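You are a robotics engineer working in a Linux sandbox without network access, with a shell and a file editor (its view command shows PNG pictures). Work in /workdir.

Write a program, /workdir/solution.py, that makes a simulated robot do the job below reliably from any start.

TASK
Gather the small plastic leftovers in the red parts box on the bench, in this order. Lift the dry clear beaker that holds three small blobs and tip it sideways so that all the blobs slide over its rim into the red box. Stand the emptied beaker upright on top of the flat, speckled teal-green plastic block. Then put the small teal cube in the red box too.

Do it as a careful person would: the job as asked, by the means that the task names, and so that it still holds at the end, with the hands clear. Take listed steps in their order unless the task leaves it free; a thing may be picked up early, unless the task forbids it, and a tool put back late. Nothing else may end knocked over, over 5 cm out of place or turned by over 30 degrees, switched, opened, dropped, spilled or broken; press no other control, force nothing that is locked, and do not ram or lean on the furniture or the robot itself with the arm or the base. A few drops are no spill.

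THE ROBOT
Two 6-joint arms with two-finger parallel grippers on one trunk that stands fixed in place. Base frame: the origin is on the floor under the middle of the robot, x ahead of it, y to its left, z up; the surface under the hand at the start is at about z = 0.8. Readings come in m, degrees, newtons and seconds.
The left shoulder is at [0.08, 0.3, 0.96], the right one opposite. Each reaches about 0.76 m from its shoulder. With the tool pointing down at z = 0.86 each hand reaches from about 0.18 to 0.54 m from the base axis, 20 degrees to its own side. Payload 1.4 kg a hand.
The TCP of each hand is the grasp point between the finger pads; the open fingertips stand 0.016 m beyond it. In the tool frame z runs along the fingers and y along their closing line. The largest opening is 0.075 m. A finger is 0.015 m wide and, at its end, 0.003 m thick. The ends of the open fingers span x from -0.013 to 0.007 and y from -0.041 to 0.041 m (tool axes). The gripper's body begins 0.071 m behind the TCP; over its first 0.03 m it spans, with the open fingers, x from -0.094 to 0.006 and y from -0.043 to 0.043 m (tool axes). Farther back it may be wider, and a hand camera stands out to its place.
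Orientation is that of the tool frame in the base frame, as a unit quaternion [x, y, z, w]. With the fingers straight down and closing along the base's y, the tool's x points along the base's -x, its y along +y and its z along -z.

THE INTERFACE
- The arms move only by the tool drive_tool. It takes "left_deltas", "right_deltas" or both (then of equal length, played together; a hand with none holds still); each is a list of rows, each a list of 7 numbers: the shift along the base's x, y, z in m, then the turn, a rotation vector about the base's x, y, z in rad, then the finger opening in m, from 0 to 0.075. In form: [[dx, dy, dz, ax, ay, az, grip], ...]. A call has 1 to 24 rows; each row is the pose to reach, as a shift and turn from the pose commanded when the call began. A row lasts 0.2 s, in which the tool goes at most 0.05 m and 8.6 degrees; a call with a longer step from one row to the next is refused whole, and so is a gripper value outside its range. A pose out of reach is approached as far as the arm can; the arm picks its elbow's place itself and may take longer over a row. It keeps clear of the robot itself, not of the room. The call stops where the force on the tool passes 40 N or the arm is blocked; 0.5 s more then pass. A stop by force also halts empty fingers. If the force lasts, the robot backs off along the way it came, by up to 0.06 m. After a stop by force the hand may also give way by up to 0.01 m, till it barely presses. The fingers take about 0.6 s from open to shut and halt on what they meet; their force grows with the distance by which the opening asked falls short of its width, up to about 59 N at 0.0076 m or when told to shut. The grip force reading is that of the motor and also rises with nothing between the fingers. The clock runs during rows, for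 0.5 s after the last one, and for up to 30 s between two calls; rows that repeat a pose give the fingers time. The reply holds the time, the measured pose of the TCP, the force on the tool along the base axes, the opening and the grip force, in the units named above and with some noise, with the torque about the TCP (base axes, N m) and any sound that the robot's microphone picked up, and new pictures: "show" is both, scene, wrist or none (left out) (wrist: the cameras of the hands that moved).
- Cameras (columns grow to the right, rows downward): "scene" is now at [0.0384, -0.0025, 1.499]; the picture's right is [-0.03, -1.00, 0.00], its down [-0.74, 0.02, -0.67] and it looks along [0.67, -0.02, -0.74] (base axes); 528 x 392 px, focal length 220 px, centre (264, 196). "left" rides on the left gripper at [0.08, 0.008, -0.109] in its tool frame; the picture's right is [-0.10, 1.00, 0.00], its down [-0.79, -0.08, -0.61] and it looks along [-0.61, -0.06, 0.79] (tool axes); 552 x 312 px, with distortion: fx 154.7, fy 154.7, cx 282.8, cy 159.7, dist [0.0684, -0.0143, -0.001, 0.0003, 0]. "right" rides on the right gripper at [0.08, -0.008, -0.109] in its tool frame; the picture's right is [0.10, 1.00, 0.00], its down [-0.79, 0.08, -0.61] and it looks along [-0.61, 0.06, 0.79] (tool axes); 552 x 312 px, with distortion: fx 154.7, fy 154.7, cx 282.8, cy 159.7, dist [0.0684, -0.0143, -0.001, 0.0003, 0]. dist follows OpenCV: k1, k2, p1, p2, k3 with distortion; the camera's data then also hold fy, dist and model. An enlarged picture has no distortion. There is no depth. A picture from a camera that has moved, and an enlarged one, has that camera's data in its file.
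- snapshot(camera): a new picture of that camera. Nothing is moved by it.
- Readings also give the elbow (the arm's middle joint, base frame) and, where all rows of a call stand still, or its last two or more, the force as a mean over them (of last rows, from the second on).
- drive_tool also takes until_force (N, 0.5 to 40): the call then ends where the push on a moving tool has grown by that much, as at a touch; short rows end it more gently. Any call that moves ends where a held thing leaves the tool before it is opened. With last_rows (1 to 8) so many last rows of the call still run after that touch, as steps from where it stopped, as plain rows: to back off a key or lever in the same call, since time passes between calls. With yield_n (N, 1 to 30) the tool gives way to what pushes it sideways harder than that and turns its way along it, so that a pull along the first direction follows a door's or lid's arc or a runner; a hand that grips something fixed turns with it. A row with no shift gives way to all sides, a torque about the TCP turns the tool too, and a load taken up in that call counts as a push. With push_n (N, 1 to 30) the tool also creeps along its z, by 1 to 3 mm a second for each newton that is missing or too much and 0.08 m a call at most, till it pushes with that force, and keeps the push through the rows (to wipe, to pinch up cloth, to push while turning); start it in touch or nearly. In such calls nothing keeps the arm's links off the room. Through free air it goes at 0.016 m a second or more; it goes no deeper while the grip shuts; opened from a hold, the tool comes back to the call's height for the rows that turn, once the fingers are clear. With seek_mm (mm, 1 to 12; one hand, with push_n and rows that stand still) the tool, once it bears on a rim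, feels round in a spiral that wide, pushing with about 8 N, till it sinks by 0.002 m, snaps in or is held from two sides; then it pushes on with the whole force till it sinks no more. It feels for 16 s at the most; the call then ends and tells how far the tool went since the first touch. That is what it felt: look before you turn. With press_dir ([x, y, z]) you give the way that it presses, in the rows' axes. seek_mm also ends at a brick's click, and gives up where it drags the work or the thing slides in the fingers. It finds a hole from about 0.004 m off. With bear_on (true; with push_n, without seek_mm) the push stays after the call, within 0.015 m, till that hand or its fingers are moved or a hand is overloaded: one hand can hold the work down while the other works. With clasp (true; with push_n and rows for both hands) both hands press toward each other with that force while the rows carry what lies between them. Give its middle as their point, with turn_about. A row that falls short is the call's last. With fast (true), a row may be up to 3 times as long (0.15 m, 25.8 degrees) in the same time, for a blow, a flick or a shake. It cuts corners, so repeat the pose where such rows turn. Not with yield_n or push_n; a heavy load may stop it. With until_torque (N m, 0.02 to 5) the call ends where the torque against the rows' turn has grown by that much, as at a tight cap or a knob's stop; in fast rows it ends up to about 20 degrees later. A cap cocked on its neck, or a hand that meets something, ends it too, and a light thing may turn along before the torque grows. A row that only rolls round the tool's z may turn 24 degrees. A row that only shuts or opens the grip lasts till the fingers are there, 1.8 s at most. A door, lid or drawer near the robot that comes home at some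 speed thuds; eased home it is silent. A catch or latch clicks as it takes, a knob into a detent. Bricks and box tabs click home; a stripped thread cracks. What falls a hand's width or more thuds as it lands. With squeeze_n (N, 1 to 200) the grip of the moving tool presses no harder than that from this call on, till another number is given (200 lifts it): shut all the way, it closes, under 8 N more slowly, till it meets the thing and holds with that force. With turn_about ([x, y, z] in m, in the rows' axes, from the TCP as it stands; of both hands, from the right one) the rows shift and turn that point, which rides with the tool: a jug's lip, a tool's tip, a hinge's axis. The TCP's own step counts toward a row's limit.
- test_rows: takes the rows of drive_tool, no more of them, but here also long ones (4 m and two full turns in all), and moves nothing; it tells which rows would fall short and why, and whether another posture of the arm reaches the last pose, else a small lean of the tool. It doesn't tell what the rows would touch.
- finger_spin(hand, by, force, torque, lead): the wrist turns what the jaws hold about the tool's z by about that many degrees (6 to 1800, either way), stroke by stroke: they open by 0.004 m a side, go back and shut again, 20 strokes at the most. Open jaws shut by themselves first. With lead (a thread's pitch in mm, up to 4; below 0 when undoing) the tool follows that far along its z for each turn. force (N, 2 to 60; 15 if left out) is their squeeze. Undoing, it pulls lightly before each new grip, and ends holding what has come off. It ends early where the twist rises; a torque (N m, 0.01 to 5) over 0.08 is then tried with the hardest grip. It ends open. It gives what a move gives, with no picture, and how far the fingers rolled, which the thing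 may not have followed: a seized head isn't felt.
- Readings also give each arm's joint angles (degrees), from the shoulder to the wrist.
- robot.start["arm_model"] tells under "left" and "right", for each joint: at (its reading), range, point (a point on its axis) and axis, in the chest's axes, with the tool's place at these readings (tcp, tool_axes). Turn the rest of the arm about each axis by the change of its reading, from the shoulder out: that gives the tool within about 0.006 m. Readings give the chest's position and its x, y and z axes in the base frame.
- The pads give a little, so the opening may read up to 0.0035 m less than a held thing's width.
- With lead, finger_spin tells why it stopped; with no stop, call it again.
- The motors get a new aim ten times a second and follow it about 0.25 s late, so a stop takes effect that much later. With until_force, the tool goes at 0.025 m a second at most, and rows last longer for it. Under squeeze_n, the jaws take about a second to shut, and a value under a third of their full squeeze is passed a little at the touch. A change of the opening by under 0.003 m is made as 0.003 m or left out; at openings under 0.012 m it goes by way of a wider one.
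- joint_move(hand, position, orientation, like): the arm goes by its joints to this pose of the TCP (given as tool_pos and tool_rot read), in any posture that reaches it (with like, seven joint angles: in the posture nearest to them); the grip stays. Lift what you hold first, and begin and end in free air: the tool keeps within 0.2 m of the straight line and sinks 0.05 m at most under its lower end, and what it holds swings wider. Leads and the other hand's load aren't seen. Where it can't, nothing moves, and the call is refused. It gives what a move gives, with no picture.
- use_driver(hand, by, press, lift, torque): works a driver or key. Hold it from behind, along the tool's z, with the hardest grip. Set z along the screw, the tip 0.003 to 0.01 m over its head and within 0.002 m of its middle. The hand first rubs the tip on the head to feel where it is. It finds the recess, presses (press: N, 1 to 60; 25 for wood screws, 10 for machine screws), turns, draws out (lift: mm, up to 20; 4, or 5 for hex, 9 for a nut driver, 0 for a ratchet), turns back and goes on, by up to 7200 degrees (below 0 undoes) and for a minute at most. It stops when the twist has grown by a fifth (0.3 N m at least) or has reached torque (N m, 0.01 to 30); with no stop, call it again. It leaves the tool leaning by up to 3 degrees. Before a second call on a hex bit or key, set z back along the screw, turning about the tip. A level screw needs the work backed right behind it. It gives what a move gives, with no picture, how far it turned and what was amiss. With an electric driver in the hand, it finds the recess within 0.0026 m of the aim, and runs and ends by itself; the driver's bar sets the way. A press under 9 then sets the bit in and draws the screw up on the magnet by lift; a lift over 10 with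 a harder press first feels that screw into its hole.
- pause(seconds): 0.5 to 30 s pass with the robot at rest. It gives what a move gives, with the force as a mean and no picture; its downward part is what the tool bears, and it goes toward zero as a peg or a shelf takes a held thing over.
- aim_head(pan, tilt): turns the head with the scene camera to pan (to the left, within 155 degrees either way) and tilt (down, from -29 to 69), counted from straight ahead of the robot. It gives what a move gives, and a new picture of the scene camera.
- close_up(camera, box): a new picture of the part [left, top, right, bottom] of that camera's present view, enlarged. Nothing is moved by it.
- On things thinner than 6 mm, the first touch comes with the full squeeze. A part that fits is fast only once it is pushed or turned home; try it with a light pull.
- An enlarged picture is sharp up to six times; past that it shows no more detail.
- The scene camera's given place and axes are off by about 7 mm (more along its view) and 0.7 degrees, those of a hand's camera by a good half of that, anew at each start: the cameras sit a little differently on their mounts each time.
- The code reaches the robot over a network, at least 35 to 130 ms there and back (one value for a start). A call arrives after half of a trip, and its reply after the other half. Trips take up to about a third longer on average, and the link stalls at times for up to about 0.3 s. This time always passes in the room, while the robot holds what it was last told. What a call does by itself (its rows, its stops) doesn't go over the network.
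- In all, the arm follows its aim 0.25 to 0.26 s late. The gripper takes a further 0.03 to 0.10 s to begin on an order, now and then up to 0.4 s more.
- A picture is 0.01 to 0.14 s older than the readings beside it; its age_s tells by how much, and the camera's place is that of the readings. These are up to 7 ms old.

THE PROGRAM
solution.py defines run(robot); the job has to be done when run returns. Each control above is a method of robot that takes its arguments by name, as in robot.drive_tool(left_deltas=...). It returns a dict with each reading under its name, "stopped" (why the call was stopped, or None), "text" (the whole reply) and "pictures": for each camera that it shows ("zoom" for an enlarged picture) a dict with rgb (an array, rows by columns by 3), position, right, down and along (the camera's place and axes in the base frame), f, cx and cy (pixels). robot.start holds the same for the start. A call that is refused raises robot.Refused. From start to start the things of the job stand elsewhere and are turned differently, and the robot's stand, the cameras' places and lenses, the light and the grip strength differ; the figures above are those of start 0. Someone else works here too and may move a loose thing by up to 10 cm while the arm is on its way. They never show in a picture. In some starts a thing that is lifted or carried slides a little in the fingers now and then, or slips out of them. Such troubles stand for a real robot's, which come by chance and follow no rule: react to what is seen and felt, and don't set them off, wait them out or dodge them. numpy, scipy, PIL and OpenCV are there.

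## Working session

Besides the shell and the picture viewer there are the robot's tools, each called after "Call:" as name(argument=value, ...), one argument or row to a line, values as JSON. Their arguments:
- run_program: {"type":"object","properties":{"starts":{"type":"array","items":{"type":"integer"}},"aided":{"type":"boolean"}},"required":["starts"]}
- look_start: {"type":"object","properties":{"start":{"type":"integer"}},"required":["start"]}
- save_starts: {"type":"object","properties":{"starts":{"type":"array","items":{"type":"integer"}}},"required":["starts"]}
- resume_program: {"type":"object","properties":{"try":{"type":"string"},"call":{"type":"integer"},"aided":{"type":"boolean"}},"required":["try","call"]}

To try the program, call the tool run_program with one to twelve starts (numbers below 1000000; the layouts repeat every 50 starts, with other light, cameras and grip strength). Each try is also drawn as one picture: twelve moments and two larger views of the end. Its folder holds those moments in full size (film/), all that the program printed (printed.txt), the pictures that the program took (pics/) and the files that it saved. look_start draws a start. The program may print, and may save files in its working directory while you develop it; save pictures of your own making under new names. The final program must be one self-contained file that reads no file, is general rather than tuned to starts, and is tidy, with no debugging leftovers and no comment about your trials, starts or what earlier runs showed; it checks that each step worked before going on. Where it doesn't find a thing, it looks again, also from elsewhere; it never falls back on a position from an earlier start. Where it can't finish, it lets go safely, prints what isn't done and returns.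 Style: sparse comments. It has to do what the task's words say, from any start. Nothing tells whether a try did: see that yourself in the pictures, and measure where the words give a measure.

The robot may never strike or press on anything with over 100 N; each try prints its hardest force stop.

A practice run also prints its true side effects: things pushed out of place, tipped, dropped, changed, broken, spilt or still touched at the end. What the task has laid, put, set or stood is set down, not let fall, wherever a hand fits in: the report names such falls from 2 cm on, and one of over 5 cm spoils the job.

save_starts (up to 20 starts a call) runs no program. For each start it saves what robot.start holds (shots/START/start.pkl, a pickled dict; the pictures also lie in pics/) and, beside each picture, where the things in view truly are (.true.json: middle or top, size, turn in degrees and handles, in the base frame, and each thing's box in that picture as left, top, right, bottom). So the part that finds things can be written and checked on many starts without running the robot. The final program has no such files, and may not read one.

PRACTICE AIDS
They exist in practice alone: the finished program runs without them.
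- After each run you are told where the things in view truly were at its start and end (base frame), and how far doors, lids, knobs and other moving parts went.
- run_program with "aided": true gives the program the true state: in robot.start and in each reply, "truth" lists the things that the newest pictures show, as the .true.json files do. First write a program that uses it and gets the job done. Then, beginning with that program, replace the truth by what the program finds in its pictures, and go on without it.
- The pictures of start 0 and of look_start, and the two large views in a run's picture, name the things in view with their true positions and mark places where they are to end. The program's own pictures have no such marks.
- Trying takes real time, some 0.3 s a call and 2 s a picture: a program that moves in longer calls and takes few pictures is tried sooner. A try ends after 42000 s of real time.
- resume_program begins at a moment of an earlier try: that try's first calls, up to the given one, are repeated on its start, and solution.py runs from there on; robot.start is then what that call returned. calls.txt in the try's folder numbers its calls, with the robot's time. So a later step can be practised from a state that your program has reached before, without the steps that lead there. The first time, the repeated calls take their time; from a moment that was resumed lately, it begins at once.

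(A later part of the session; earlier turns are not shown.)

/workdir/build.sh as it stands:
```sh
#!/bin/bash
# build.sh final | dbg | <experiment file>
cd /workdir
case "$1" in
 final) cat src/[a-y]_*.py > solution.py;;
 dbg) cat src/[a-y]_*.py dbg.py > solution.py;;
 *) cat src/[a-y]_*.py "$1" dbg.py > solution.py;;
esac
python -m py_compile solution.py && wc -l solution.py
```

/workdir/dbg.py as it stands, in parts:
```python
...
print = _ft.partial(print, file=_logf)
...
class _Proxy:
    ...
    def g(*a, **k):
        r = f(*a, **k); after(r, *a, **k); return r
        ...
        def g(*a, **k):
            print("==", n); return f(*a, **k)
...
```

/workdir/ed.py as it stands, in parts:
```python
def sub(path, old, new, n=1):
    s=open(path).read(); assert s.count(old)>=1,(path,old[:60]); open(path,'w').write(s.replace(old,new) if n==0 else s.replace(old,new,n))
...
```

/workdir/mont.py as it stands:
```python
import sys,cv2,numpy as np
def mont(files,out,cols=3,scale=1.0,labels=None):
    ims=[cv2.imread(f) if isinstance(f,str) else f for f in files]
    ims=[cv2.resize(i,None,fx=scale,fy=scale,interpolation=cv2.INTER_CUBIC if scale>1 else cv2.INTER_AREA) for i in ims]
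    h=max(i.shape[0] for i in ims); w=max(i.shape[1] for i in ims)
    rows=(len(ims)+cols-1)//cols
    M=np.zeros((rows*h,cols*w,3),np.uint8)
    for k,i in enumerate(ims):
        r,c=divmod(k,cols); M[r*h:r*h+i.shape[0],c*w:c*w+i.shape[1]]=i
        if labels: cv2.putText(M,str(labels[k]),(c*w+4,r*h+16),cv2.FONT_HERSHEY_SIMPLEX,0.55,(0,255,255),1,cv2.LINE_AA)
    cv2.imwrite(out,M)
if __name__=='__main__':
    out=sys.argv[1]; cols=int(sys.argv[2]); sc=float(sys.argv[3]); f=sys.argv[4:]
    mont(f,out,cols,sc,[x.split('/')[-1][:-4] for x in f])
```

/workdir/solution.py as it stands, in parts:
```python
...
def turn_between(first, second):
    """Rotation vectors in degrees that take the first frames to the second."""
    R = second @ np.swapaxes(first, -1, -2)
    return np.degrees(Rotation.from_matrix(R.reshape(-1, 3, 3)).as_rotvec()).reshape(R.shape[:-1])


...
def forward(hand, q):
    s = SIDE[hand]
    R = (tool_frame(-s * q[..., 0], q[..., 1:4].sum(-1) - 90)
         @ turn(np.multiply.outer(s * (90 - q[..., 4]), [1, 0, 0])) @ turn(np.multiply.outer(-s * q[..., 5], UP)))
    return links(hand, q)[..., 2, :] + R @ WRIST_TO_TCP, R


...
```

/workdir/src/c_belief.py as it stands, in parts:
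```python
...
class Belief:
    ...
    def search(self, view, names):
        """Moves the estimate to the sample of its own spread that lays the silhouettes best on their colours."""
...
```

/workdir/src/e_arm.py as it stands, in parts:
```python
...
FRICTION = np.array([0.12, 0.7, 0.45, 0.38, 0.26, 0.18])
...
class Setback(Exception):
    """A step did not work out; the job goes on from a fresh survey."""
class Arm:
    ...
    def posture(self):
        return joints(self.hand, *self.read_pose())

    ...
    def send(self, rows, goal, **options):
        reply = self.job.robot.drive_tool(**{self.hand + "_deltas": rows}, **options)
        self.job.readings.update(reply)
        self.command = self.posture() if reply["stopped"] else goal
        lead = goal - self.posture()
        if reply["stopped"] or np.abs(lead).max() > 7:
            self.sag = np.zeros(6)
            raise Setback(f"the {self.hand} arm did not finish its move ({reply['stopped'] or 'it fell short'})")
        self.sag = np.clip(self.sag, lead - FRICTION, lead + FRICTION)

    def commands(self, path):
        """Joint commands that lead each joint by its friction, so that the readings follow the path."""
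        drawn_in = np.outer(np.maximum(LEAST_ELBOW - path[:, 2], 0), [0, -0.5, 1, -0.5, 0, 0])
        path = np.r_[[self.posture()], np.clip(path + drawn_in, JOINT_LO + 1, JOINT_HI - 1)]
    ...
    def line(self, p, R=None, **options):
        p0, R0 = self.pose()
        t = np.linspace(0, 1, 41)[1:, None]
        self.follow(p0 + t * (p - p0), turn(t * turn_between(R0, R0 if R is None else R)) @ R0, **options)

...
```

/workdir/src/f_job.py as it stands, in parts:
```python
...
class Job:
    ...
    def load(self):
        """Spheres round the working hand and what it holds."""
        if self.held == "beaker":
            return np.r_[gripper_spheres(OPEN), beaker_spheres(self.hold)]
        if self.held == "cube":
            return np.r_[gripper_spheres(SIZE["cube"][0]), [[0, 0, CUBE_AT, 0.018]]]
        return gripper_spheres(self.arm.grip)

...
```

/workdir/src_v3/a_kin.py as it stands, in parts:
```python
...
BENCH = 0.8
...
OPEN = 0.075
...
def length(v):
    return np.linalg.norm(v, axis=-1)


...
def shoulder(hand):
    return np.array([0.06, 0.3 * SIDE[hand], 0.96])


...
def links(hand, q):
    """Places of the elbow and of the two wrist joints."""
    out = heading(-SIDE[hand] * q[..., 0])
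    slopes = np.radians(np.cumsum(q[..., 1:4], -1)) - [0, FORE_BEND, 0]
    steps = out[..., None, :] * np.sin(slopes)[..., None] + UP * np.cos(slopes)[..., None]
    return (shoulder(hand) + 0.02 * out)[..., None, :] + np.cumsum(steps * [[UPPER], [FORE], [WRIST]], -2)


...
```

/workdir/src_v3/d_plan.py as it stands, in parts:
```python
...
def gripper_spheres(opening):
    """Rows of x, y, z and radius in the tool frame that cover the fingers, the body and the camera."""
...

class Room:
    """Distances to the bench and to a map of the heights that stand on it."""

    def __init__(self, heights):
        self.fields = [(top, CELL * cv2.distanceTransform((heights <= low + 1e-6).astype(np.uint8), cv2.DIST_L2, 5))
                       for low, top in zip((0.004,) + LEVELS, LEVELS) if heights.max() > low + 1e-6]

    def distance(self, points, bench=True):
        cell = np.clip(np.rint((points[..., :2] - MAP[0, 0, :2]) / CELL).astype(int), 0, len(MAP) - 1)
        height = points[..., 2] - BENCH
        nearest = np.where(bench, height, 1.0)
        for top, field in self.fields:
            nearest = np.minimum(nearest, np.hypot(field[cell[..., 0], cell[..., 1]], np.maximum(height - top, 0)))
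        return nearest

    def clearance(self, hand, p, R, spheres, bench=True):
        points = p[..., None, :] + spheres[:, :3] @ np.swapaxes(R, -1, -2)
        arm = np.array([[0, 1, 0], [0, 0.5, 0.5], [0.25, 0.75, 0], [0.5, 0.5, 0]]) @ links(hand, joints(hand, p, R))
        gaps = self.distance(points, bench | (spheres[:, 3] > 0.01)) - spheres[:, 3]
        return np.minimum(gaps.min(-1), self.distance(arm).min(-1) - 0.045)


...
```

```bash
cd /workdir && python - <<'E'
import pickle,numpy as np
log=pickle.load(open('runs/022_start27/log.pkl','rb'))
for i in range(50,57):
    n,k,r=log[i]
    if n=='drive_tool':
        print(i,np.round(k['left_deltas'][-1],3),r['left_tool_pos'],r['left_joint angles'],r['left_elbow'],r['left_wrist_force'])
print(log[54][2]['text'][:1200])
print(log[0][2]['arm_model']['left'])
E
```

```text
51 [0.    0.    0.    0.    0.    0.    0.075] [0.3328, 0.1868, 0.8845] [22.3, -14.0, 0.0, 145.4, 10.0, 90.1, 2.0] [0.019, 0.3171, 1.216] [-0.6, 0.4, 2.2]
52 [-0.029  0.011  0.01  -0.002 -0.009 -0.001  0.075] [0.3048, 0.1976, 0.892] [22.3, -23.7, 0.0, 149.7, 14.7, 90.0, 2.1] [-0.02, 0.3332, 1.202] [3.2, -0.9, 0.8]
53 [-0.041  0.017  0.021 -0.004 -0.006 -0.004  0.075] [0.2697, 0.2114, 0.909] [22.4, -36.7, 0.0, 151.6, 25.9, 90.0, 2.1] [-0.0668, 0.3529, 1.1721] [2.9, -0.4, 1.0]
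54 [ 0.    -0.     0.068  0.003  0.008  0.     0.075] [0.2681, 0.2123, 0.9228] [22.3, -38.0, 0.0, 148.9, 29.8, 89.8, 2.1] [-0.0721, 0.354, 1.1681] [-0.3, 0.3, -2.4]
55 [ 0.007 -0.004 -0.001 -0.002 -0.005 -0.003  0.075] [0.2766, 0.2083, 0.9234] [22.5, -35.8, 0.0, 148.2, 27.7, 89.9, 2.3] [-0.0639, 0.351, 1.1741] [-0.4, 0.5, -2.2]
56 [ 0.008 -0.004  0.001 -0.006 -0.012  0.001  0.075] [0.2857, 0.2046, 0.9254] [22.5, -34.1, 0.0, 147.7, 25.3, 90.1, 2.3] [-0.0579, 0.3491, 1.179] [-2.1, 0.9, -2.6]
time_s: 102.2
left_tool_pos: [0.2681, 0.2123, 0.9228]
left_tool_rot: [0.166, 0.927, -0.072, 0.328]
left_wrist_force: [-0.3, 0.3, -2.4]
left_ft_torque: [0.01, -0.06, 0.01]
left_finger_gap: 0.075
left_grasp_force: 0.0
left_joint angles: [22.3, -38.0, 0.0, 148.9, 29.8, 89.8, 2.1]
left_elbow: [-0.0721, 0.354, 1.1681]
left hand out of reach, approached as far as the arm can: row 2 (row 2: the arm would meet the robot's body; short by 0.006 m and 0.0 degrees)
right_tool_pos: [0.3251, -0.4248, 1.0709]
right_tool_rot: [0.211, 0.942, -0.058, 0.254]
right_wrist_force: [0.6, 0.0, 0.9]
right_ft_torque: [-0.04, 0.03, 0.03]
right_finger_gap: 0.075
right_grasp_force: 0.2
right_joint angles: [-25.0, -10.6, 0.0, 95.6, 64.8, 90.3, 0.1]
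right_elbow: [0.034, -0.2879, 1.2201]
left joints allow a turn about the tool's z of: [130.0, -130.0]
chest position: [-0.0001, 0.0, 0.96]
chest axes: [[1.0, 0.0, 0.0], [0.0, 1.0, 0.0], [0.0, 0.0, 1.0]]
head pan, tilt: [18.6, 59.3]
{'at': [-0.25, 26.7, 0.0, 93.31, 60.16, 89.6, -0.22], 'range': [[-148.0, 173.0], [-88.0, 118.0], [0.0, 0.0], [2.0, 175.0], [-88.0, 88.0], [2.0, 178.0], [-118.0, 118.0]], 'point': [[0.06, 0.3, -0.0409], [0.08, 0.3001, 0.0], [0.08, 0.3001, 0.0], [0.1986, 0.3006, 0.2359], [0.4408, 0.3016, 0.1653], [0.4801, 0.3018, 0.0912], [0.4405, 0.3014, 0.056]], 'axis': [[0.0, 0.0, -1.0], [-0.0043, 1.0, 0.0], [0.0, 0.0, 0.0], [-0.0043, 1.0, 0.0], [-0.0043, 1.0, 0.0], [1.0, 0.0043, -0.0028], [0.0028, 0.007, 1.0]], 'slides': [False, False, False, False, False, False, False], 'tcp': [0.3961, 0.3005, -0.0749], 'tool_axes': [[-1.0, -0.0005, 0.0028], [-0.0005, 1.0, -0.007], [-0.0028, -0.007, -1.0]]}
```

```bash
cd /workdir && cat > x3.py <<'E'


def run(robot):
    import pickle
    out = []
    for hand in ("left",):
        p0 = np.array(robot.start[hand + "_tool_pos"]); R0 = Rotation.from_quat(robot.start[hand + "_tool_rot"]).as_matrix()
        for swing in (-40, -20, 0, 10, 20, 30, 40, 55, 70, 85):
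            for elbow in (100, 125, 140, 150, 160):
                for pitch in (115, 140, 165):
                    sh = np.linspace(20, -68, 23)
                    q = np.stack([[swing, s, elbow, np.clip(pitch - s - elbow, -85, 85), 90, 0] for s in sh])
                    p, R = forward(hand, q)
                    rows = np.c_[p - p0, np.radians(turn_between(R0, R)), np.full(len(p), 0.075)]
                    try:
                        r = robot.test_rows(**{hand + "_deltas": rows.tolist()})
                        out.append((hand, q, r["text"]))
                    except robot.Refused as e:
                        out.append((hand, q, "REFUSED " + str(e)))
    pickle.dump(out, open("body.pkl", "wb"))
E
cat src/[a-y]_*.py x3.py > solution.py; cp solution.py /tmp/x3sol.py
```

```text
(no output)
```

Call:
run_program(
  starts=[0],
  aided=true,
)

```text
start 0: the program ran to its end; ended at 22 s after 150 calls; force stops 0; side effects: none; picture: runs/023_start0/film.png
truly, at the start (base frame, m): lab beaker middle [0.48, 0.078, 0.847], turned 28.0 degrees; red parts box middle [0.564, -0.099, 0.83], turned 88.0 degrees; printed block middle [0.425, 0.205, 0.811], turned -90.0 degrees; test cube middle [0.409, -0.16, 0.812], turned 172.0 degrees; laptop lid middle [0.454, -0.436, 0.813], turned to -0.0 degrees (shut 0.0, open 125.0); laptop middle [0.454, -0.436, 0.805], turned -90.0 degrees; sponge middle [0.56, 0.18, 0.816]; printed bracket middle [0.503, -0.117, 0.821], turned 138.0 degrees; used print sheet middle [0.618, 0.375, 0.801], turned -90.0 degrees; cable comb middle [0.565, -0.079, 0.811], turned 113.0 degrees; printed bracket middle [0.623, -0.121, 0.821], turned 88.0 degrees; printed pot middle [0.655, 0.54, 0.822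], turned -90.0 degrees; glue stick middle [0.76, 0.2, 0.848], turned -90.0 degrees; beaker of water middle [0.8, 0.285, 0.847], turned -90.0 degrees
truly, at the end (base frame, m): lab beaker middle [0.48, 0.078, 0.847], turned 28.0 degrees; red parts box middle [0.564, -0.099, 0.83], turned 88.0 degrees; printed block middle [0.425, 0.205, 0.811], turned -90.0 degrees; test cube middle [0.409, -0.16, 0.812], turned 172.0 degrees; laptop lid middle [0.454, -0.436, 0.813], turned to -0.0 degrees (shut 0.0, open 125.0); laptop middle [0.454, -0.436, 0.805], turned -90.0 degrees; sponge middle [0.56, 0.18, 0.816]; printed bracket middle [0.503, -0.117, 0.821], turned 138.0 degrees; used print sheet middle [0.618, 0.375, 0.801], turned -90.0 degrees; cable comb middle [0.565, -0.079, 0.811], turned 113.0 degrees; printed bracket middle [0.623, -0.121, 0.821], turned 88.0 degrees; printed pot middle [0.655, 0.54, 0.822], turned -90.0 degrees; glue stick middle [0.76, 0.2, 0.848], turned -90.0 degrees; beaker of water middle [0.8, 0.285, 0.847], turned -90.0 degrees
truly, parts that move: laptop lid turns from 0 (shut) to 125 (open) degrees: -0 at the start, -0 to -0 on the way, -0 at the end
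```

```bash
cd /workdir && ./build.sh dbg && python - <<'E'
import pickle,numpy as np,re
o=pickle.load(open('runs/023_start0/body.pkl','rb'))
print(o[0][2][:900]); print(o[70][2][:900])
E
```

```text
1512 solution.py
every row is in reach
left hand would fall short: row 16, 17, 18, 19, 20, 21, 22, 23 (row 16: the arm would meet the robot's body; short by 0.007 m and 0.0 degrees; no clear posture reaches the last pose from here)
```

```bash
cd /workdir && python - <<'E'
import pickle,numpy as np,re
o=pickle.load(open('runs/023_start0/body.pkl','rb'))
rows={}
for h,q,t in o:
    m=re.search(r'\(row (\d+): ([^;]*)',t)
    if not m: s='  ok ' if 'every' in t else 'REF'
    else: s='%4d%s'%(q[int(m.group(1))-1,1],'b' if 'body' in m.group(2) else '?')
    rows.setdefault(q[0,0],[]).append(s)
print('      '+' '.join(f'{e}/{p}'[-7:].rjust(7) for e in (100,125,140,150,160) for p in (115,140,165)))
for k,v in rows.items(): print('%5d '%k+' '.join(x.rjust(7) for x in v))
print({re.search(r'\(row (\d+): ([^;]*)',t).group(2) for h,q,t in o if 'row ' in t and 'every' not in t})
E
```

```text
      100/115 100/140 100/165 125/115 125/140 125/165 140/115 140/140 140/165 150/115 150/140 150/165 160/115 160/140 160/165
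  -40     ok      ok      ok      ok      ok      ok      ok     -48b     20b    -68b    -40b     20b    -68b     20b     20b
  -20     ok      ok      ok      ok      ok      ok      ok     -48b    -24b    -68b    -40b     20b    -68b     -8b     20b
    0     ok      ok      ok      ok      ok      ok      ok     -48b    -24b    -68b    -40b     20b    -68b    -44b     20b
   10     ok      ok      ok      ok      ok      ok      ok     -48b    -24b    -68b    -40b     20b    -68b    -44b     20b
   20     ok      ok      ok      ok      ok      ok      ok     -48b    -24b    -68b    -40b     20b    -68b    -12b     20b
   30     ok      ok      ok      ok      ok      ok      ok     -48b    -24b    -68b    -40b     20b    -68b     -8b     20b
   40     ok      ok      ok      ok      ok      ok      ok     -48b    -24b    -68b    -40b     20b    -68b     16b     20b
   55     ok      ok      ok      ok      ok      ok      ok     -48b     20b    -68b     20b     20b    -68b     20b     20b
   70     ok      ok      ok      ok      20b     20b     20b     20b     20b     20b     20b     20b     20b     20b     20b
   85     20?     ok      ok      20b     20b     20b     20b     20b     20b     20b     20b     20b     20b     20b     20b
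{'the arm would meet the other arm', "the arm would meet the robot's body"}
```

```bash
cd /workdir && cat > x3.py <<'E'


def run(robot):
    import pickle
    out = []
    rng = np.random.default_rng(0)
    def test(hand, q):
        p0 = np.array(robot.start[hand + "_tool_pos"]); R0 = Rotation.from_quat(robot.start[hand + "_tool_rot"]).as_matrix()
        p, R = forward(hand, q)
        rows = np.c_[p - p0, np.radians(turn_between(R0, R)), np.full(len(p), 0.075)]
        try:
            out.append((hand, q, robot.test_rows(**{hand + "_deltas": rows.tolist()})["text"]))
        except robot.Refused as e:
            out.append((hand, q, "REFUSED " + str(e)))
    for i in range(500):
        plain = i < 150
        swing = 0 if plain else rng.uniform(-40, 75)
        sh, pitch = rng.uniform(-50, 40), rng.uniform(95, 200)
        yaw, roll = (90, 0) if plain else (rng.uniform(30, 150), rng.uniform(-115, 115))
        q = np.stack([[swing, sh, e, np.clip(pitch - sh - e, -85, 85), yaw, roll] for e in np.r_[80, 95, np.linspace(107, 170, 22)]])
        test("left", q)
    pickle.dump(out, open("body.pkl", "wb"))
E
cat src/[a-y]_*.py x3.py > solution.py
```

```text
(no output)
```

Call:
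run_program(
  starts=[0],
  aided=true,
)

```text
start 0: the program ran to its end; ended at 73 s after 500 calls; force stops 0; side effects: none; picture: runs/024_start0/film.png
truly, at the start (base frame, m): lab beaker middle [0.48, 0.078, 0.847], turned 28.0 degrees; red parts box middle [0.564, -0.099, 0.83], turned 88.0 degrees; printed block middle [0.425, 0.205, 0.811], turned -90.0 degrees; test cube middle [0.409, -0.16, 0.812], turned 172.0 degrees; laptop lid middle [0.454, -0.436, 0.813], turned to -0.0 degrees (shut 0.0, open 125.0); laptop middle [0.454, -0.436, 0.805], turned -90.0 degrees; sponge middle [0.56, 0.18, 0.816]; printed bracket middle [0.503, -0.117, 0.821], turned 138.0 degrees; used print sheet middle [0.618, 0.375, 0.801], turned -90.0 degrees; cable comb middle [0.565, -0.079, 0.811], turned 113.0 degrees; printed bracket middle [0.623, -0.121, 0.821], turned 88.0 degrees; printed pot middle [0.655, 0.54, 0.822], turned -90.0 degrees; glue stick middle [0.76, 0.2, 0.848], turned -90.0 degrees; beaker of water middle [0.8, 0.285, 0.847], turned -90.0 degrees
truly, at the end (base frame, m): lab beaker middle [0.48, 0.078, 0.847], turned 28.0 degrees; red parts box middle [0.564, -0.099, 0.83], turned 88.0 degrees; printed block middle [0.425, 0.205, 0.811], turned -90.0 degrees; test cube middle [0.409, -0.16, 0.812], turned 172.0 degrees; laptop lid middle [0.454, -0.436, 0.813], turned to -0.0 degrees (shut 0.0, open 125.0); laptop middle [0.454, -0.436, 0.805], turned -90.0 degrees; sponge middle [0.56, 0.18, 0.816]; printed bracket middle [0.503, -0.117, 0.821], turned 138.0 degrees; used print sheet middle [0.618, 0.375, 0.801], turned -90.0 degrees; cable comb middle [0.565, -0.079, 0.811], turned 113.0 degrees; printed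 bracket middle [0.623, -0.121, 0.821], turned 88.0 degrees; printed pot middle [0.655, 0.54, 0.822], turned -90.0 degrees; glue stick middle [0.76, 0.2, 0.848], turned -90.0 degrees; beaker of water middle [0.8, 0.285, 0.847], turned -90.0 degrees
truly, parts that move: laptop lid turns from 0 (shut) to 125 (open) degrees: -0 at the start, -0 to -0 on the way, -0 at the end
```

```bash
cd /workdir && ./build.sh dbg && cat > t32.py <<'E'
from lib import *
import re
o=pickle.load(open('runs/024_start0/body.pkl','rb'))
bad=[];good=[];kinds={}
for h,q,t in o:
    m=re.search(r'\(row (\d+): ([^;]*)',t)
    if t.startswith('REF'): kinds['ref']=kinds.get('ref',0)+1; continue
    if not m: good+=list(q); continue
    i=int(m.group(1))-1; kinds[m.group(2)]=kinds.get(m.group(2),0)+1
    good+=list(q[:i])
    if 'body' in m.group(2): bad.append((q[i],i))
good=np.array(good); B=np.array([b for b,i in bad]); I=np.array([i for b,i in bad])
print(kinds,len(good),len(B))
pl=B[(B[:,0]==0)]
pl=pl[np.argsort(pl[:,3])]
for q in pl[::4]:
    p,R=forward('left',q); print(np.round(q[1:4]),np.round(q[1:4].sum()),np.round(p[[0,2]],3),np.round(links('left',q)[1:][:,[0,2]].ravel(),3))
pickle.dump((good,B,I),open('body2.pkl','wb'))
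E
python t32.py
```

```text
1512 solution.py
{"the arm would meet the robot's body": 247, 'joint 4 at its end (1 is at the shoulder)': 53, "the arm can't take that pose from this posture": 2} 8632 247
[ 22. 167. -44.] 146.0 [0.3  0.73] [0.2   0.953 0.242 0.892]
[ 18. 164. -33.] 149.0 [0.3   0.735] [0.213 0.964 0.251 0.9  ]
[ -6. 167. -21.] 139.0 [0.312 0.8  ] [0.189 1.011 0.237 0.955]
[-16. 164.  -8.] 140.0 [0.309 0.825] [0.188 1.037 0.236 0.981]
[ 33. 146.  -6.] 174.0 [0.271 0.693] [0.288 0.936 0.296 0.863]
[-23. 167.  -5.] 139.0 [0.292 0.829] [0.169 1.04  0.218 0.984]
[  1. 155.   0.] 156.0 [0.297 0.789] [0.239 1.026 0.269 0.958]
[-12. 164.   4.] 157.0 [0.248 0.792] [0.193 1.03  0.223 0.962]
[ 14. 152.  12.] 178.0 [0.226 0.752] [0.261 0.994 0.264 0.92 ]
[ 23. 152.  16.] 191.0 [0.176 0.736] [0.264 0.964 0.25  0.891]
[ 38. 137.  22.] 197.0 [0.21  0.712] [0.324 0.929 0.302 0.858]
[-42. 149.  30.] 136.0 [0.288 0.937] [0.155 1.142 0.206 1.088]
[  9. 143.  39.] 191.0 [0.2   0.805] [0.289 1.033 0.275 0.96 ]
[-13. 143.  42.] 172.0 [0.237 0.861] [0.248 1.105 0.258 1.031]
[-23. 140.  49.] 166.0 [0.239 0.902] [0.222 1.146 0.24  1.074]
[ -1. 137.  57.] 193.0 [0.191 0.866] [0.289 1.09  0.272 1.018]
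[-42. 137.  61.] 156.0 [0.211 0.957] [0.153 1.194 0.183 1.127]
[-15. 137.  66.] 188.0 [0.173 0.904] [0.252 1.135 0.241 1.062]
[-14. 137.  68.] 191.0 [0.166 0.906] [0.253 1.134 0.239 1.062]
[-38. 134.  75.] 171.0 [0.163 0.957] [0.168 1.202 0.18  1.129]
[-44. 134.  82.] 171.0 [0.133 0.966] [0.14  1.21  0.151 1.137]
[-42. 134.  85.] 177.0 [0.119 0.966] [0.148 1.208 0.153 1.134]
[-49. 134.  85.] 170.0 [0.118 0.97 ] [0.118 1.215 0.131 1.142]
```

```bash
cd /workdir && cat > t33.py <<'E'
from lib import *
good,B,I=pickle.load(open('body2.pkl','rb'))
sp=gripper_spheres(OPEN)
def feats(q):
    p,R=forward('left',q)
    pts=p[:,None]+sp[:,:3]@np.swapaxes(R,1,2)
    d=(length(pts-shoulder('left'))-sp[:,3]).min(1)
    dh=(length((pts-shoulder('left'))[...,:2])-sp[:,3]).min(1)
    dx=(pts[...,0]-sp[:,3]).min(1)
    dt=(length(pts[...,:2])-sp[:,3]).min(1)
    return np.c_[d,dh,dx,dt]
F=feats(B); G=feats(good)
for name,m in (('plain',B[:,0]==0),('swing<40',(B[:,0]<40)&(B[:,0]!=0)),('swing>40',B[:,0]>=40)):
    print(name,m.sum()); print(np.percentile(F[m],[0,10,50,90,100],axis=0).T)
print('good'); print(np.percentile(G,[0,1,5,10],axis=0).T)
m=(F[:,0]>0.14)
for q,f,i in list(zip(B[m],F[m],I[m]))[:60]: print(np.round(q),f,i,np.round(forward('left',q)[0],2))
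E
python t33.py
```

```text
plain 92
[[ 0.0499  0.0564  0.0739  0.1638  0.1855]
 [-0.0194 -0.0076  0.0506  0.0883  0.0942]
 [-0.0101  0.0231  0.1106  0.1483  0.1542]
 [ 0.2471  0.2559  0.3033  0.324   0.3269]]
swing<40 90
[[ 0.0424  0.0591  0.1061  0.1673  0.218 ]
 [-0.0072  0.0341  0.0852  0.1366  0.2014]
 [ 0.0213  0.0652  0.1263  0.1499  0.1605]
 [ 0.1286  0.1847  0.2782  0.3756  0.433 ]]
swing>40 65
[[ 0.0493  0.0719  0.1601  0.2468  0.2935]
 [-0.0122  0.0651  0.149   0.242   0.2807]
 [-0.0229  0.0255  0.1035  0.1479  0.1566]
 [ 0.0361  0.062   0.1404  0.2126  0.2413]]
good
[[ 0.0529  0.0722  0.0962  0.1189]
 [-0.037  -0.0159  0.0306  0.0662]
 [-0.0203  0.0102  0.0443  0.0823]
 [ 0.03    0.0595  0.1342  0.1691]]
[  0.  28. 164. -40.  90.   0.] [0.1668 0.073  0.133  0.3168] 21 [0.29 0.3  0.71]
[  0.  18. 164. -35.  90.   0.] [0.164  0.0882 0.1482 0.3239] 21 [0.31 0.3  0.74]
[  0.  30. 143.   8.  90.   0.] [0.1456 0.0864 0.1464 0.3231] 14 [0.25 0.3  0.71]
[  0.  18. 164. -33.  90.   0.] [0.1626 0.0833 0.1433 0.3216] 21 [0.3  0.3  0.74]
[  0.  23. 161. -30.  90.   0.] [0.1684 0.0813 0.1413 0.3206] 20 [0.29 0.3  0.72]
[  0.  24. 155. -18.  90.   0.] [0.1677 0.0872 0.1472 0.3234] 18 [0.29 0.3  0.72]
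[  0.  29. 143.   8.  90.   0.] [0.1463 0.0887 0.1487 0.3242] 14 [0.26 0.3  0.72]
[  0.  33. 146.  -6.  90.   0.] [0.1744 0.0904 0.1504 0.325 ] 15 [0.27 0.3  0.69]
[  0.  32. 146.  -3.  90.   0.] [0.1655 0.0864 0.1464 0.3231] 15 [0.26 0.3  0.7 ]
[  0.  28. 155. -22.  90.   0.] [0.1753 0.0843 0.1443 0.3221] 18 [0.29 0.3  0.7 ]
[  0.  14. 167. -38.  90.   0.] [0.1525 0.0867 0.1467 0.3232] 22 [0.31 0.3  0.75]
[  0.  22. 167. -44.  90.   0.] [0.1562 0.0802 0.1402 0.3201] 22 [0.3  0.3  0.73]
[  0.  23. 155. -20.  90.   0.] [0.1727 0.0942 0.1542 0.3269] 18 [0.3  0.3  0.72]
[  0.  39. 143.  -5.  90.   0.] [0.1855 0.0916 0.1516 0.3256] 14 [0.27 0.3  0.67]
[  0.  28. 149.  -8.  90.   0.] [0.1695 0.0912 0.1512 0.3254] 16 [0.28 0.3  0.71]
[ 63.   2. 161. -64. 115.  16.] [0.1965 0.194  0.127  0.1514] 20 [ 0.28 -0.01  0.93]
[ 62.  21. 122.  10.  57.  13.] [0.2311 0.2242 0.1078 0.1194] 7 [ 0.15 -0.07  0.84]
[-39.  14. 149.   7. 108.  26.] [0.1512 0.1053 0.1422 0.3663] 16 [0.21 0.46 0.76]
[ -4.  14. 152.  23.  71. -60.] [0.149  0.0894 0.1435 0.2892] 17 [0.2  0.29 0.75]
[ 55.   3. 149.  -7.  61. -98.] [0.2065 0.206  0.1217 0.1429] 16 [ 0.22 -0.01  0.84]
[ 55. -15. 158.   1. 129.  42.] [0.1561 0.1496 0.1051 0.1703] 19 [0.27 0.14 0.86]
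[ 56.  18. 134.  15. 140.  74.] [0.2479 0.2281 0.1566 0.1619] 11 [0.31 0.1  0.81]
[ 70.  14. 113.  70.  99. 111.] [0.1867 0.1857 0.0405 0.0518] 4 [0.13 0.05 0.88]
[ 56.  20. 134.  34. 106. -33.] [0.1516 0.149  0.1453 0.1614] 11 [0.23 0.17 0.79]
[  8.   5. 158.   5. 100.  54.] [0.1518 0.1226 0.1513 0.2346] 19 [0.26 0.27 0.76]
[ 57.  -6. 149.   2.  61. -79.] [0.196  0.192  0.0919 0.1141] 16 [0.2  0.01 0.86]
[ 42.  26. 131.   9.  74.  17.] [0.2018 0.1773 0.1478 0.1952] 10 [0.25 0.06 0.76]
[ 49.  24. 152. -39.  65. -51.] [0.2226 0.2172 0.151  0.1522] 17 [0.26 0.01 0.77]
[ 38.   0. 161. -26. 105.  21.] [0.1706 0.145  0.1472 0.2217] 20 [0.31 0.14 0.81]
[ -31.   29.  155.   10.   61. -112.] [0.1566 0.0854 0.1329 0.3217] 18 [0.21 0.34 0.71]
[ 48.   5. 170. -46. 116.  -4.] [0.1454 0.1128 0.1447 0.2086] 23 [0.3  0.15 0.81]
[ 75.  20. 107.  55.  61. -80.] [0.2548 0.2536 0.0347 0.0361] 2 [ 0.1  -0.02  0.87]
[-39.  15. 155.  -4. 109.  43.] [0.1752 0.1295 0.1392 0.3691] 18 [0.21 0.46 0.74]
[ 44.  -3. 155.  -9.  57.  59.] [0.1672 0.1671 0.0635 0.1166] 18 [0.17 0.02 0.87]
[ -8.  18. 158. -35. 148. -16.] [0.1634 0.1177 0.1532 0.3934] 19 [0.28 0.48 0.83]
[ 42.  32. 155.   7. 126. -87.] [0.1601 0.0781 0.1281 0.2246] 18 [0.26 0.3  0.76]
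[ 51.  -8. 143.  37.  98. 110.] [0.1494 0.1416 0.116  0.1179] 14 [0.2  0.1  0.85]
[  8.  39. 164. -64.  52.  65.] [0.1773 0.1485 0.1498 0.2125] 21 [0.29 0.13 0.77]
[ 74.  24. 170. -85. 132. -56.] [0.1617 0.1495 0.0782 0.123 ] 23 [0.27 0.07 0.87]
[-12.  20. 158.  -3. 132. -84.] [0.1596 0.13   0.1499 0.3773] 19 [0.22 0.48 0.8 ]
[ 59.   6. 158. -49. 113.  60.] [0.2022 0.2019 0.1169 0.1171] 19 [ 0.28 -0.01  0.88]
[ 54.  31. 140. -52.  34. -74.] [0.2832 0.2807 0.1334 0.1336] 13 [ 0.21 -0.11  0.85]
[ 53.  32. 122.  20.  89.  79.] [0.2935 0.2593 0.1213 0.1235] 7 [0.23 0.   0.75]
[-40.  10. 158.   8.  69.  82.] [0.1477 0.1179 0.1437 0.3654] 19 [0.27 0.34 0.78]
[ 61.  -1. 131.  39.  84.  69.] [0.1943 0.1917 0.0316 0.0503] 10 [0.14 0.03 0.88]
[ 56.  19. 143. -41.  33.  36.] [0.2212 0.2099 0.0912 0.1119] 14 [ 0.13 -0.07  0.89]
[  7.  30. 146.   9.  94. -28.] [0.1506 0.1013 0.1495 0.3117] 15 [0.23 0.31 0.71]
[ 42.  14. 143.  10. 131.  18.] [0.1597 0.1239 0.1479 0.2413] 14 [0.31 0.21 0.8 ]
[-12.  22. 161.  -0.  77.  72.] [0.1416 0.082  0.1392 0.2635] 20 [0.21 0.25 0.73]
[ -8.  14. 164. -25.  83.  36.] [0.1557 0.1177 0.1605 0.275 ] 21 [0.29 0.29 0.75]
[ 45.  -2. 149.  34.  98. -87.] [0.1408 0.1174 0.1181 0.2113] 16 [0.24 0.21 0.82]
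[ 65.  24. 107.  53.  43. -48.] [0.2363 0.2318 0.0592 0.0611] 2 [ 0.1  -0.02  0.87]
[-39.  24. 167. -44.  82.  23.] [0.1565 0.0959 0.1547 0.3415] 22 [0.27 0.41 0.73]
[ 28.  10. 167. -34.  43. -47.] [0.1497 0.1454 0.1482 0.1825] 22 [0.23 0.1  0.79]
[ 67.  22. 152. -37. 133. -10.] [0.2094 0.1611 0.1224 0.1353] 17 [0.29 0.07 0.8 ]
[ 39.  19. 161. -44.  44.  73.] [0.1696 0.1663 0.0795 0.1286] 20 [0.17 0.02 0.84]
[ 12.  21. 149.  22. 138.  70.] [0.1656 0.116  0.1592 0.2693] 16 [0.23 0.36 0.77]
[ 35.  21. 167. -62.  37. -60.] [0.1677 0.1622 0.131  0.1632] 22 [0.24 0.04 0.82]
[ 55.  -1. 140.  25.  74. -71.] [0.1998 0.1865 0.1035 0.1271] 13 [0.21 0.07 0.84]
[-24.   2. 152.  23. 132.  83.] [0.1568 0.1271 0.1353 0.3876] 17 [0.21 0.45 0.8 ]
```

```bash
cd /workdir && cat > t33.py <<'E'
from lib import *
good,B,I=pickle.load(open('body2.pkl','rb'))
sp=gripper_spheres(OPEN)
def low(q):
    p,R=forward('left',q); return (p[:,None]+sp[:,:3]@np.swapaxes(R,1,2))[...,2].min(1)
I=I[low(B)>0.79]; B=B[low(B)>0.79]; good=good[low(good)>0.79]
def segd(P,a,b):
    t=np.clip(((P-a)*(b-a)).sum(-1)/((b-a)**2).sum(-1),0,1)[...,None]; return length(P-a-t*(b-a))
def feats(q):
    p,R=forward('left',q); L=links('left',q)
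    pts=p[:,None]+sp[:,:3]@np.swapaxes(R,1,2)
    S=shoulder('left')
    d=(length(pts-S)-sp[:,3]).min(1)
    du=(segd(pts,S+0*L[:,:1],L[:,:1])-sp[:,3]).min(1)
    arm=np.array([[0,1,0],[0,0,1],[.25,.75,0],[.5,.5,0],[.75,.25,0],[1,0,0]])@L
    dt=np.minimum((length(pts[...,:2])-sp[:,3]).min(1),9)
    da=length(arm[...,:2]).min(1)
    return np.c_[d,du,dt,da]
F=feats(B); G=feats(good)
print(len(B),len(good))
import matplotlib; 
E
python t33.py 2>&1 | tail -2; cat >> t33.py <<'E'
E
sed -i '$d' t33.py; cat >> t33.py <<'E'
im=np.full((600,1200,3),255,np.uint8)
for k,(a,b) in enumerate(((0,2),(1,3))):
    for X,c,r in ((G,(0,180,0),1),(F,(0,0,255),3)):
        for f in X: cv2.circle(im,(int(600*k+f[a]*1500),int(600-f[b]*1200)),r,c,-1)
    for v in np.arange(0,.4,.05):
        cv2.line(im,(int(600*k+v*1500),0),(int(600*k+v*1500),600),(200,200,200)); cv2.line(im,(0,int(600-v*1200)),(1200,int(600-v*1200)),(200,200,200))
cv2.imwrite('v/a.png',im)
E
python t33.py
```

```text
    ^^^^^^^^^^^^^^^^^
ModuleNotFoundError: No module named 'matplotlib'
158 7335
```

View /workdir/v/a.png

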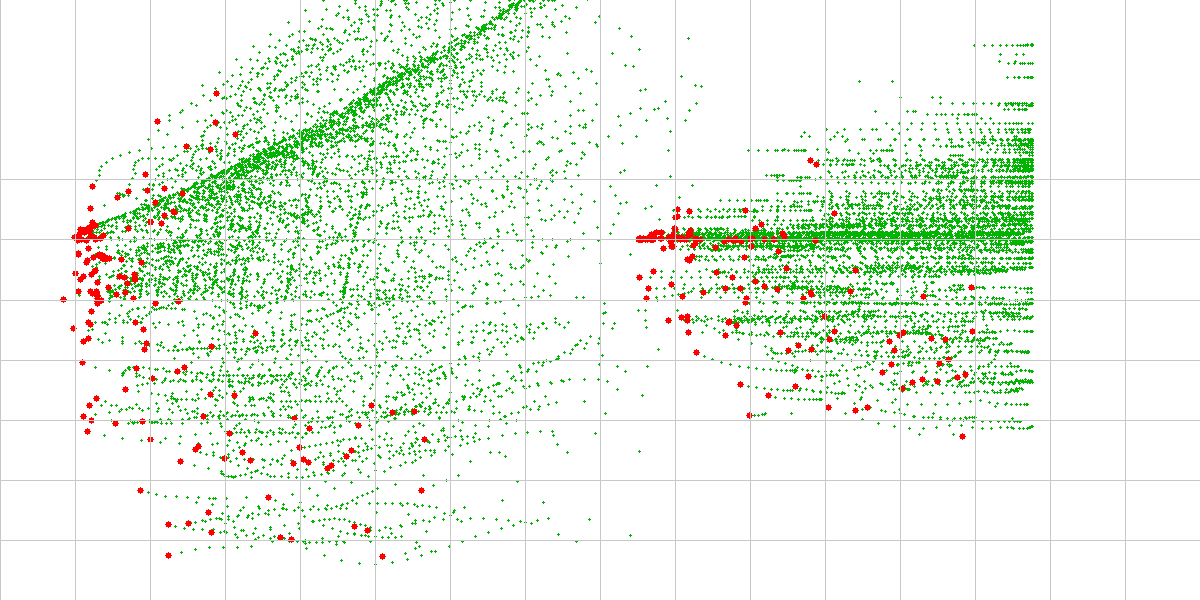

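```bash
cd /workdir && cat > t34.py <<'E'
from lib import *
from scipy.optimize import differential_evolution
good,B,I=pickle.load(open('body2.pkl','rb'))
sp=gripper_spheres(OPEN)
def pts(q):
    p,R=forward('left',q); return p[:,None]+sp[:,:3]@np.swapaxes(R,1,2)
PB,PG=pts(B),pts(good)
kb=PB[...,2].min(1)>0.79; kg=PG[...,2].min(1)>0.79
PB,PG,B,good,I=PB[kb],PG[kg],B[kb],good[kg],I[kb]
def gap(P,a):
    d=length(P-shoulder('left')-[a[0],0,a[1]])-a[2]
    box=length(np.maximum(np.abs(P-[0,0,0])-[a[3],a[4],a[5]],0))-a[6]
    return (np.minimum(d,box)-sp[:,3]).min(1)
k=gap(PG,[0,0,.15,.2,.4,1.2,0])<0.0; PGs=PG[k][::2]
def f(a):
    return np.sum(np.maximum(gap(PB,a),0))+np.sum(np.maximum(-gap(PGs,a),0))*0.3
r=differential_evolution(f,[(-.03,.06),(-.05,.05),(.03,.12),(0,.15),(0,.4),(.7,1.2),(0,.08)],maxiter=30,popsize=8,seed=1,polish=False)
print(r.x,r.fun); g=gap(PB,r.x)
print(np.percentile(g,[0,10,50,90,95,100]),np.percentile(gap(PG,r.x),[0,.1,1,5]))
for q,x,i in zip(B[g>0.015],g[g>0.015],I[g>0.015]): print(np.round(q),round(x,3),i,np.round(forward('left',q)[0],2))
E
OMP_NUM_THREADS=1 python t34.py | head -40
```

```text
[-0.0276 -0.0015  0.0917  0.1091  0.3775  0.8009  0.0737] 0.21874299564882654
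[-0.0368 -0.0254 -0.0101 -0.0021  0.0005  0.0113] [-0.027  -0.0172 -0.007   0.009 ]
```

```bash
cd /workdir && cat > t35.py <<'E'
from lib import *
from scipy.optimize import differential_evolution
good,B,I=pickle.load(open('body2.pkl','rb'))
sp=gripper_spheres(OPEN)
def low(q):
    p,R=forward('left',q); return (p[:,None]+sp[:,:3]@np.swapaxes(R,1,2))[...,2].min(1)
B=B[low(B)>0.79]; good=good[low(good)>0.79]
S=np.array([[-0.044,0,-0.15,0.04],[-0.072,0,-0.088,0.03],[0.088,0,-0.118,0.02],[0,0,0,0.02]])
def pts(q,h='left'):
    p,R=forward(h,q); return p[:,None]+S[:,:3]@np.swapaxes(R,1,2)
PB,PG=pts(B),pts(good)
def gap(P,a):
    d=length(P-shoulder('left')-[a[0],0,0])-a[1]
    box=np.hypot(np.maximum(P[...,0]-a[2],0),np.maximum(P[...,2]-a[3],0))-a[4]
    return (np.minimum(d,box)-S[:,3]).min(1)
k=gap(PG,[0,.15,.2,1.2,0])<0.0; PGs=PG[k]
def f(a): return np.sum(np.maximum(gap(PB,a),0))+np.sum(np.maximum(-gap(PGs,a),0))*0.1
r=differential_evolution(f,[(-.06,.06),(.03,.14),(0,.15),(.7,1.2),(0,.12)],maxiter=60,popsize=10,seed=1,polish=False)
print(r.x,r.fun); g=gap(PB,r.x)
print(np.percentile(g,[0,10,50,90,95,100]),np.percentile(gap(PG,r.x),[0,.1,1,5]))
for d in sorted(glob.glob('runs/0[12][1-4]_*/log.pkl')):
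    if d[5:8] not in ('014','021','022'): continue
    log=pickle.load(open(d,'rb')); out=[]
    for i,(n,k,rr) in enumerate(log):
        if n=='drive_tool' and not isinstance(rr,str):
            h='left' if 'left_deltas' in k else 'right'
            q=np.delete(rr[h+'_joint angles'],2)
            out.append((gap(pts(q[None]),r.x)[0],i,'reach' in rr['text'], 'body' in rr['text']))
    out=np.array(out); j=out[:,0].argmin()
    if out[j,0]<0.04 or out[:,2].any(): print(d[5:17],round(out[j,0],3),int(out[j,1]),'reach',out[out[:,2]>0,1].astype(int)[:8],'body',int(out[:,3].sum()))
E
OMP_NUM_THREADS=1 python t35.py | head -40
```

```text
[-0.0071  0.0819  0.1484  0.8232  0.0461] 0.6715094117315707
[-0.0474 -0.0351 -0.0152  0.0086  0.0188  0.0359] [-0.0521 -0.032  -0.0149  0.0046]
014_start3/l 0.038 52 reach [] body 0
021_start17/ 0.036 50 reach [] body 0
021_start26/ 0.037 52 reach [] body 0
022_start27/ -0.012 54 reach [53 54] body 2
022_start38/ 0.016 64 reach [] body 0
022_start82/ 0.028 49 reach [] body 0
```

```bash
cd /workdir && cat ed.py && cp -r src src_v4 && python - <<'E'
from ed import *
sub('src/e_arm.py','''        self.command = self.posture() if reply["stopped"] else goal
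        lead = goal - self.posture()
        if reply["stopped"] or np.abs(lead).max() > 7:
            self.sag = np.zeros(6)
            raise Setback(f"the {self.hand} arm did not finish its move ({reply['stopped'] or 'it fell short'})")
        self.sag = np.clip(self.sag, lead - FRICTION, lead + FRICTION)
''','''        lead = goal - self.posture()
        trouble = reply["stopped"] or np.abs(lead).max() > 7 and "it fell short"
        if trouble or "out of reach" in reply["text"]:
            self.command, self.sag = self.posture(), np.zeros(6)
        else:
            self.command, self.sag = goal, np.clip(self.sag, lead - FRICTION, lead + FRICTION)
        if trouble:
            raise Setback(f"the {self.hand} arm did not finish its move ({trouble})")
''')
sub('src/d_plan.py','''class Room:
    """Distances to the bench and to a map of the heights that stand on it."""
''','''def body_distance(hand, points):
    """Distance to the robot's shoulder and to the edge of its stand."""
    stand = length(np.maximum(points[..., [0, 2]] - [0.11, BENCH], 0)) - 0.074
    return np.minimum(length(points - shoulder(hand) + [0.028, 0, 0]) - 0.092, stand)


class Room:
    """Distances to the bench, to a map of the heights that stand on it, and to the robot's body."""
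''')
sub('src/d_plan.py','''        gaps = self.distance(points, bench | (spheres[:, 3] > 0.01)) - spheres[:, 3]
        return np.minimum(gaps.min(-1), self.distance(arm).min(-1) - 0.045)
''','''        gaps = np.minimum(self.distance(points, bench | (spheres[:, 3] > 0.01)), body_distance(hand, points))
        return np.minimum((gaps - spheres[:, 3]).min(-1), self.distance(arm).min(-1) - 0.045)
''')
E
cat t22.py t24.py t7.py
```

```text
def sub(path, old, new, n=1):
    s=open(path).read(); assert s.count(old)>=1,(path,old[:60]); open(path,'w').write(s.replace(old,new) if n==0 else s.replace(old,new,n))
def between(path,a,b,new):
    s=open(path).read(); i=s.index(a); j=s.index(b,i) if b else len(s); open(path,'w').write(s[:i]+new+s[j:])
from t7 import *
rng=np.random.default_rng(1); what=sys.argv[1]; bad=0;n=0;costs=[]
for s in range(40):
    th=json.load(open(f'shots/{s}/pics/000_scene.true.json'))['things']; T0=truth(th); lx=[t for t in th if t['name']=='laptop'][0]['centre'][0]
    for k in range(int(sys.argv[2])):
        T=dict(T0); b=Belief()
        H=heights(T,th,('cube',) if what=='cube' else ())
        if what=='cube': H[length((MAP-np.r_[T['block'][:2],0])[...,:2])<0.039]=BLOCK_TOP+RIM
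        room=Room(H)
        while True:
            q=T0[what]+np.r_[rng.uniform(.04,.1)*heading(rng.uniform(0,360))[:2],0]
            pts=placed(SHAPE['cube'] if what=='cube' else cylinder(.035,(0,)),q)*[1,1,0]+[0,0,BENCH]
            if room.distance(pts,bench=False).min()>.008 and q[0]>lx-.22 and reach_to(q)<max(reach_to(T0[what]),.6)+.02: break
        T[what]=q
        for m in THINGS: b.restart(m,T[m])
        if what=='cube': c=min(plan_pick(b,room,h)[0] for h in SIDE)
        else: c=min(plan_grasp(b,room,h,Hd,np.r_[q[:2],BENCH],q[2])[0] for h in SIDE for Hd in HOLDS)
        n+=1; costs.append(c)
        if c>=UNFIT: bad+=1; print(s,np.round(q,3),'gap',round(room.distance(pts,bench=False).min(),3),'to box',np.round(unplaced(np.r_[q[:2],BENCH],T['box'])[:2],3),'to block',np.round(unplaced(np.r_[q[:2],BENCH],T['block'])[:2],3),round(c))
print(bad,n,np.percentile(costs,[50,90,97]))
from t7 import *
rng=np.random.default_rng(1); bad=0
for s in range(40):
    th=json.load(open(f'shots/{s}/pics/000_scene.true.json'))['things']; T0=truth(th); lx=[t for t in th if t['name']=='laptop'][0]['centre'][0]
    b=Belief()
    for m in THINGS: b.restart(m,T0[m])
    H=heights(T0,th,('cube',)); H[footprint(T0['box'],2*INNER+.006)]=0
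    for t in th:
        if t['name'] in('printed bracket','cable comb'): H[footprint([*t['centre'][:2],t['yaw']],t['size'],.003)]=0.036 if 'bra' in t['name'] else 0.025
    H[length((MAP-np.r_[T0['block'][:2],0])[...,:2])<0.039]=BLOCK_TOP+RIM
    room=Room(H); cube=SHAPE["cube"] + (CUBE_AT - 0.0125) * UP; t0=time.time()
    st={h:plan_stow(b,room,h,cube) for h in SIDE}; t1=time.time()-t0; out=[]
    if max(v[0] for v in st.values())>=UNFIT:
      for k in range(4):
        while True:
            q=T0['cube']+np.r_[rng.uniform(.06,.1)*heading(rng.uniform(0,360))[:2],0]
            pts=placed(SHAPE['cube'],q)*[1,1,0]+[0,0,BENCH]
            if room.distance(pts,bench=False).min()>.008 and q[0]>lx-.22: break
        b.restart('cube',q); out.append(round(min(plan_pick(b,room,h)[0] if st[h][0]<UNFIT else 1e4 for h in SIDE)))
    print(s,*[f"{h[0]} {v[0]:.0f} z{v[1][2]-.8:.3f} p{np.degrees(np.arcsin(-v[2][2,2])):.0f}" for h,v in st.items()],out,round(t1,1),end=' || ' if s%2==0 else '\n')
from lib import *
def heights(T,th,without=()):
    H=np.zeros(MAP.shape[:2],np.float32)
    for t in th:
        if t['name']=='sponge': H[footprint([*t['centre'][:2],0],(0.1,0.07))]=0.035
        if t['name']=='laptop': H[footprint([*t['centre'][:2],0],(0.22,0.31))]=0.035
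    for n in SHAPE:
        if n not in without: H[footprint(T[n],SIZE[n])]=SIZE[n][2]
    H[footprint(T['box'],2*INNER)]=0.038
    return H
if __name__=='__main__':
  for H in HOLDS: print(H.pitch,np.round(passage(H,np.arange(0,101,10.))*1000))
  for s in map(int,sys.argv[1:]) if sys.argv[1:] else range(40):
    th=json.load(open(f'shots/{s}/pics/000_scene.true.json'))['things']; T=truth(th); b=Belief()
    for n in THINGS: b.restart(n,T[n])
    room=Room(heights(T,th)); t0=time.time(); out=[]
    for h in SIDE:
        best=None
        for H in HOLDS:
            g=plan_grasp(b,room,h,H,np.r_[T['beaker'][:2],BENCH],T['beaker'][2]); pl=plan_grasp(b,room,h,H,np.r_[T['block'][:2],BENCH+.022])
            c=2*g[0]+pl[0]+300*(H.at[2]-.062)
            if c>=1000 or best and c>best[0]: continue
            po=plan_pour(b,room,h,H); c+=po[0]
            if best is None or c<best[0]: best=(c,H.pitch,g,pl,po)
        if best is None: out.append(h[0]+' none'); continue
        c,pitch,g,pl,po=best
        out.append(f"{h[0]} {c:.0f} p{pitch:.0f} g{g[0]:.0f} pl{pl[0]:.0f} po{po[0]:.0f} z{po[1].lip[2]-.8:.3f} w{po[1].way:.0f} a{po[1].angle:.0f}")
    print(s,' | '.join(out),round(time.time()-t0,1))
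```

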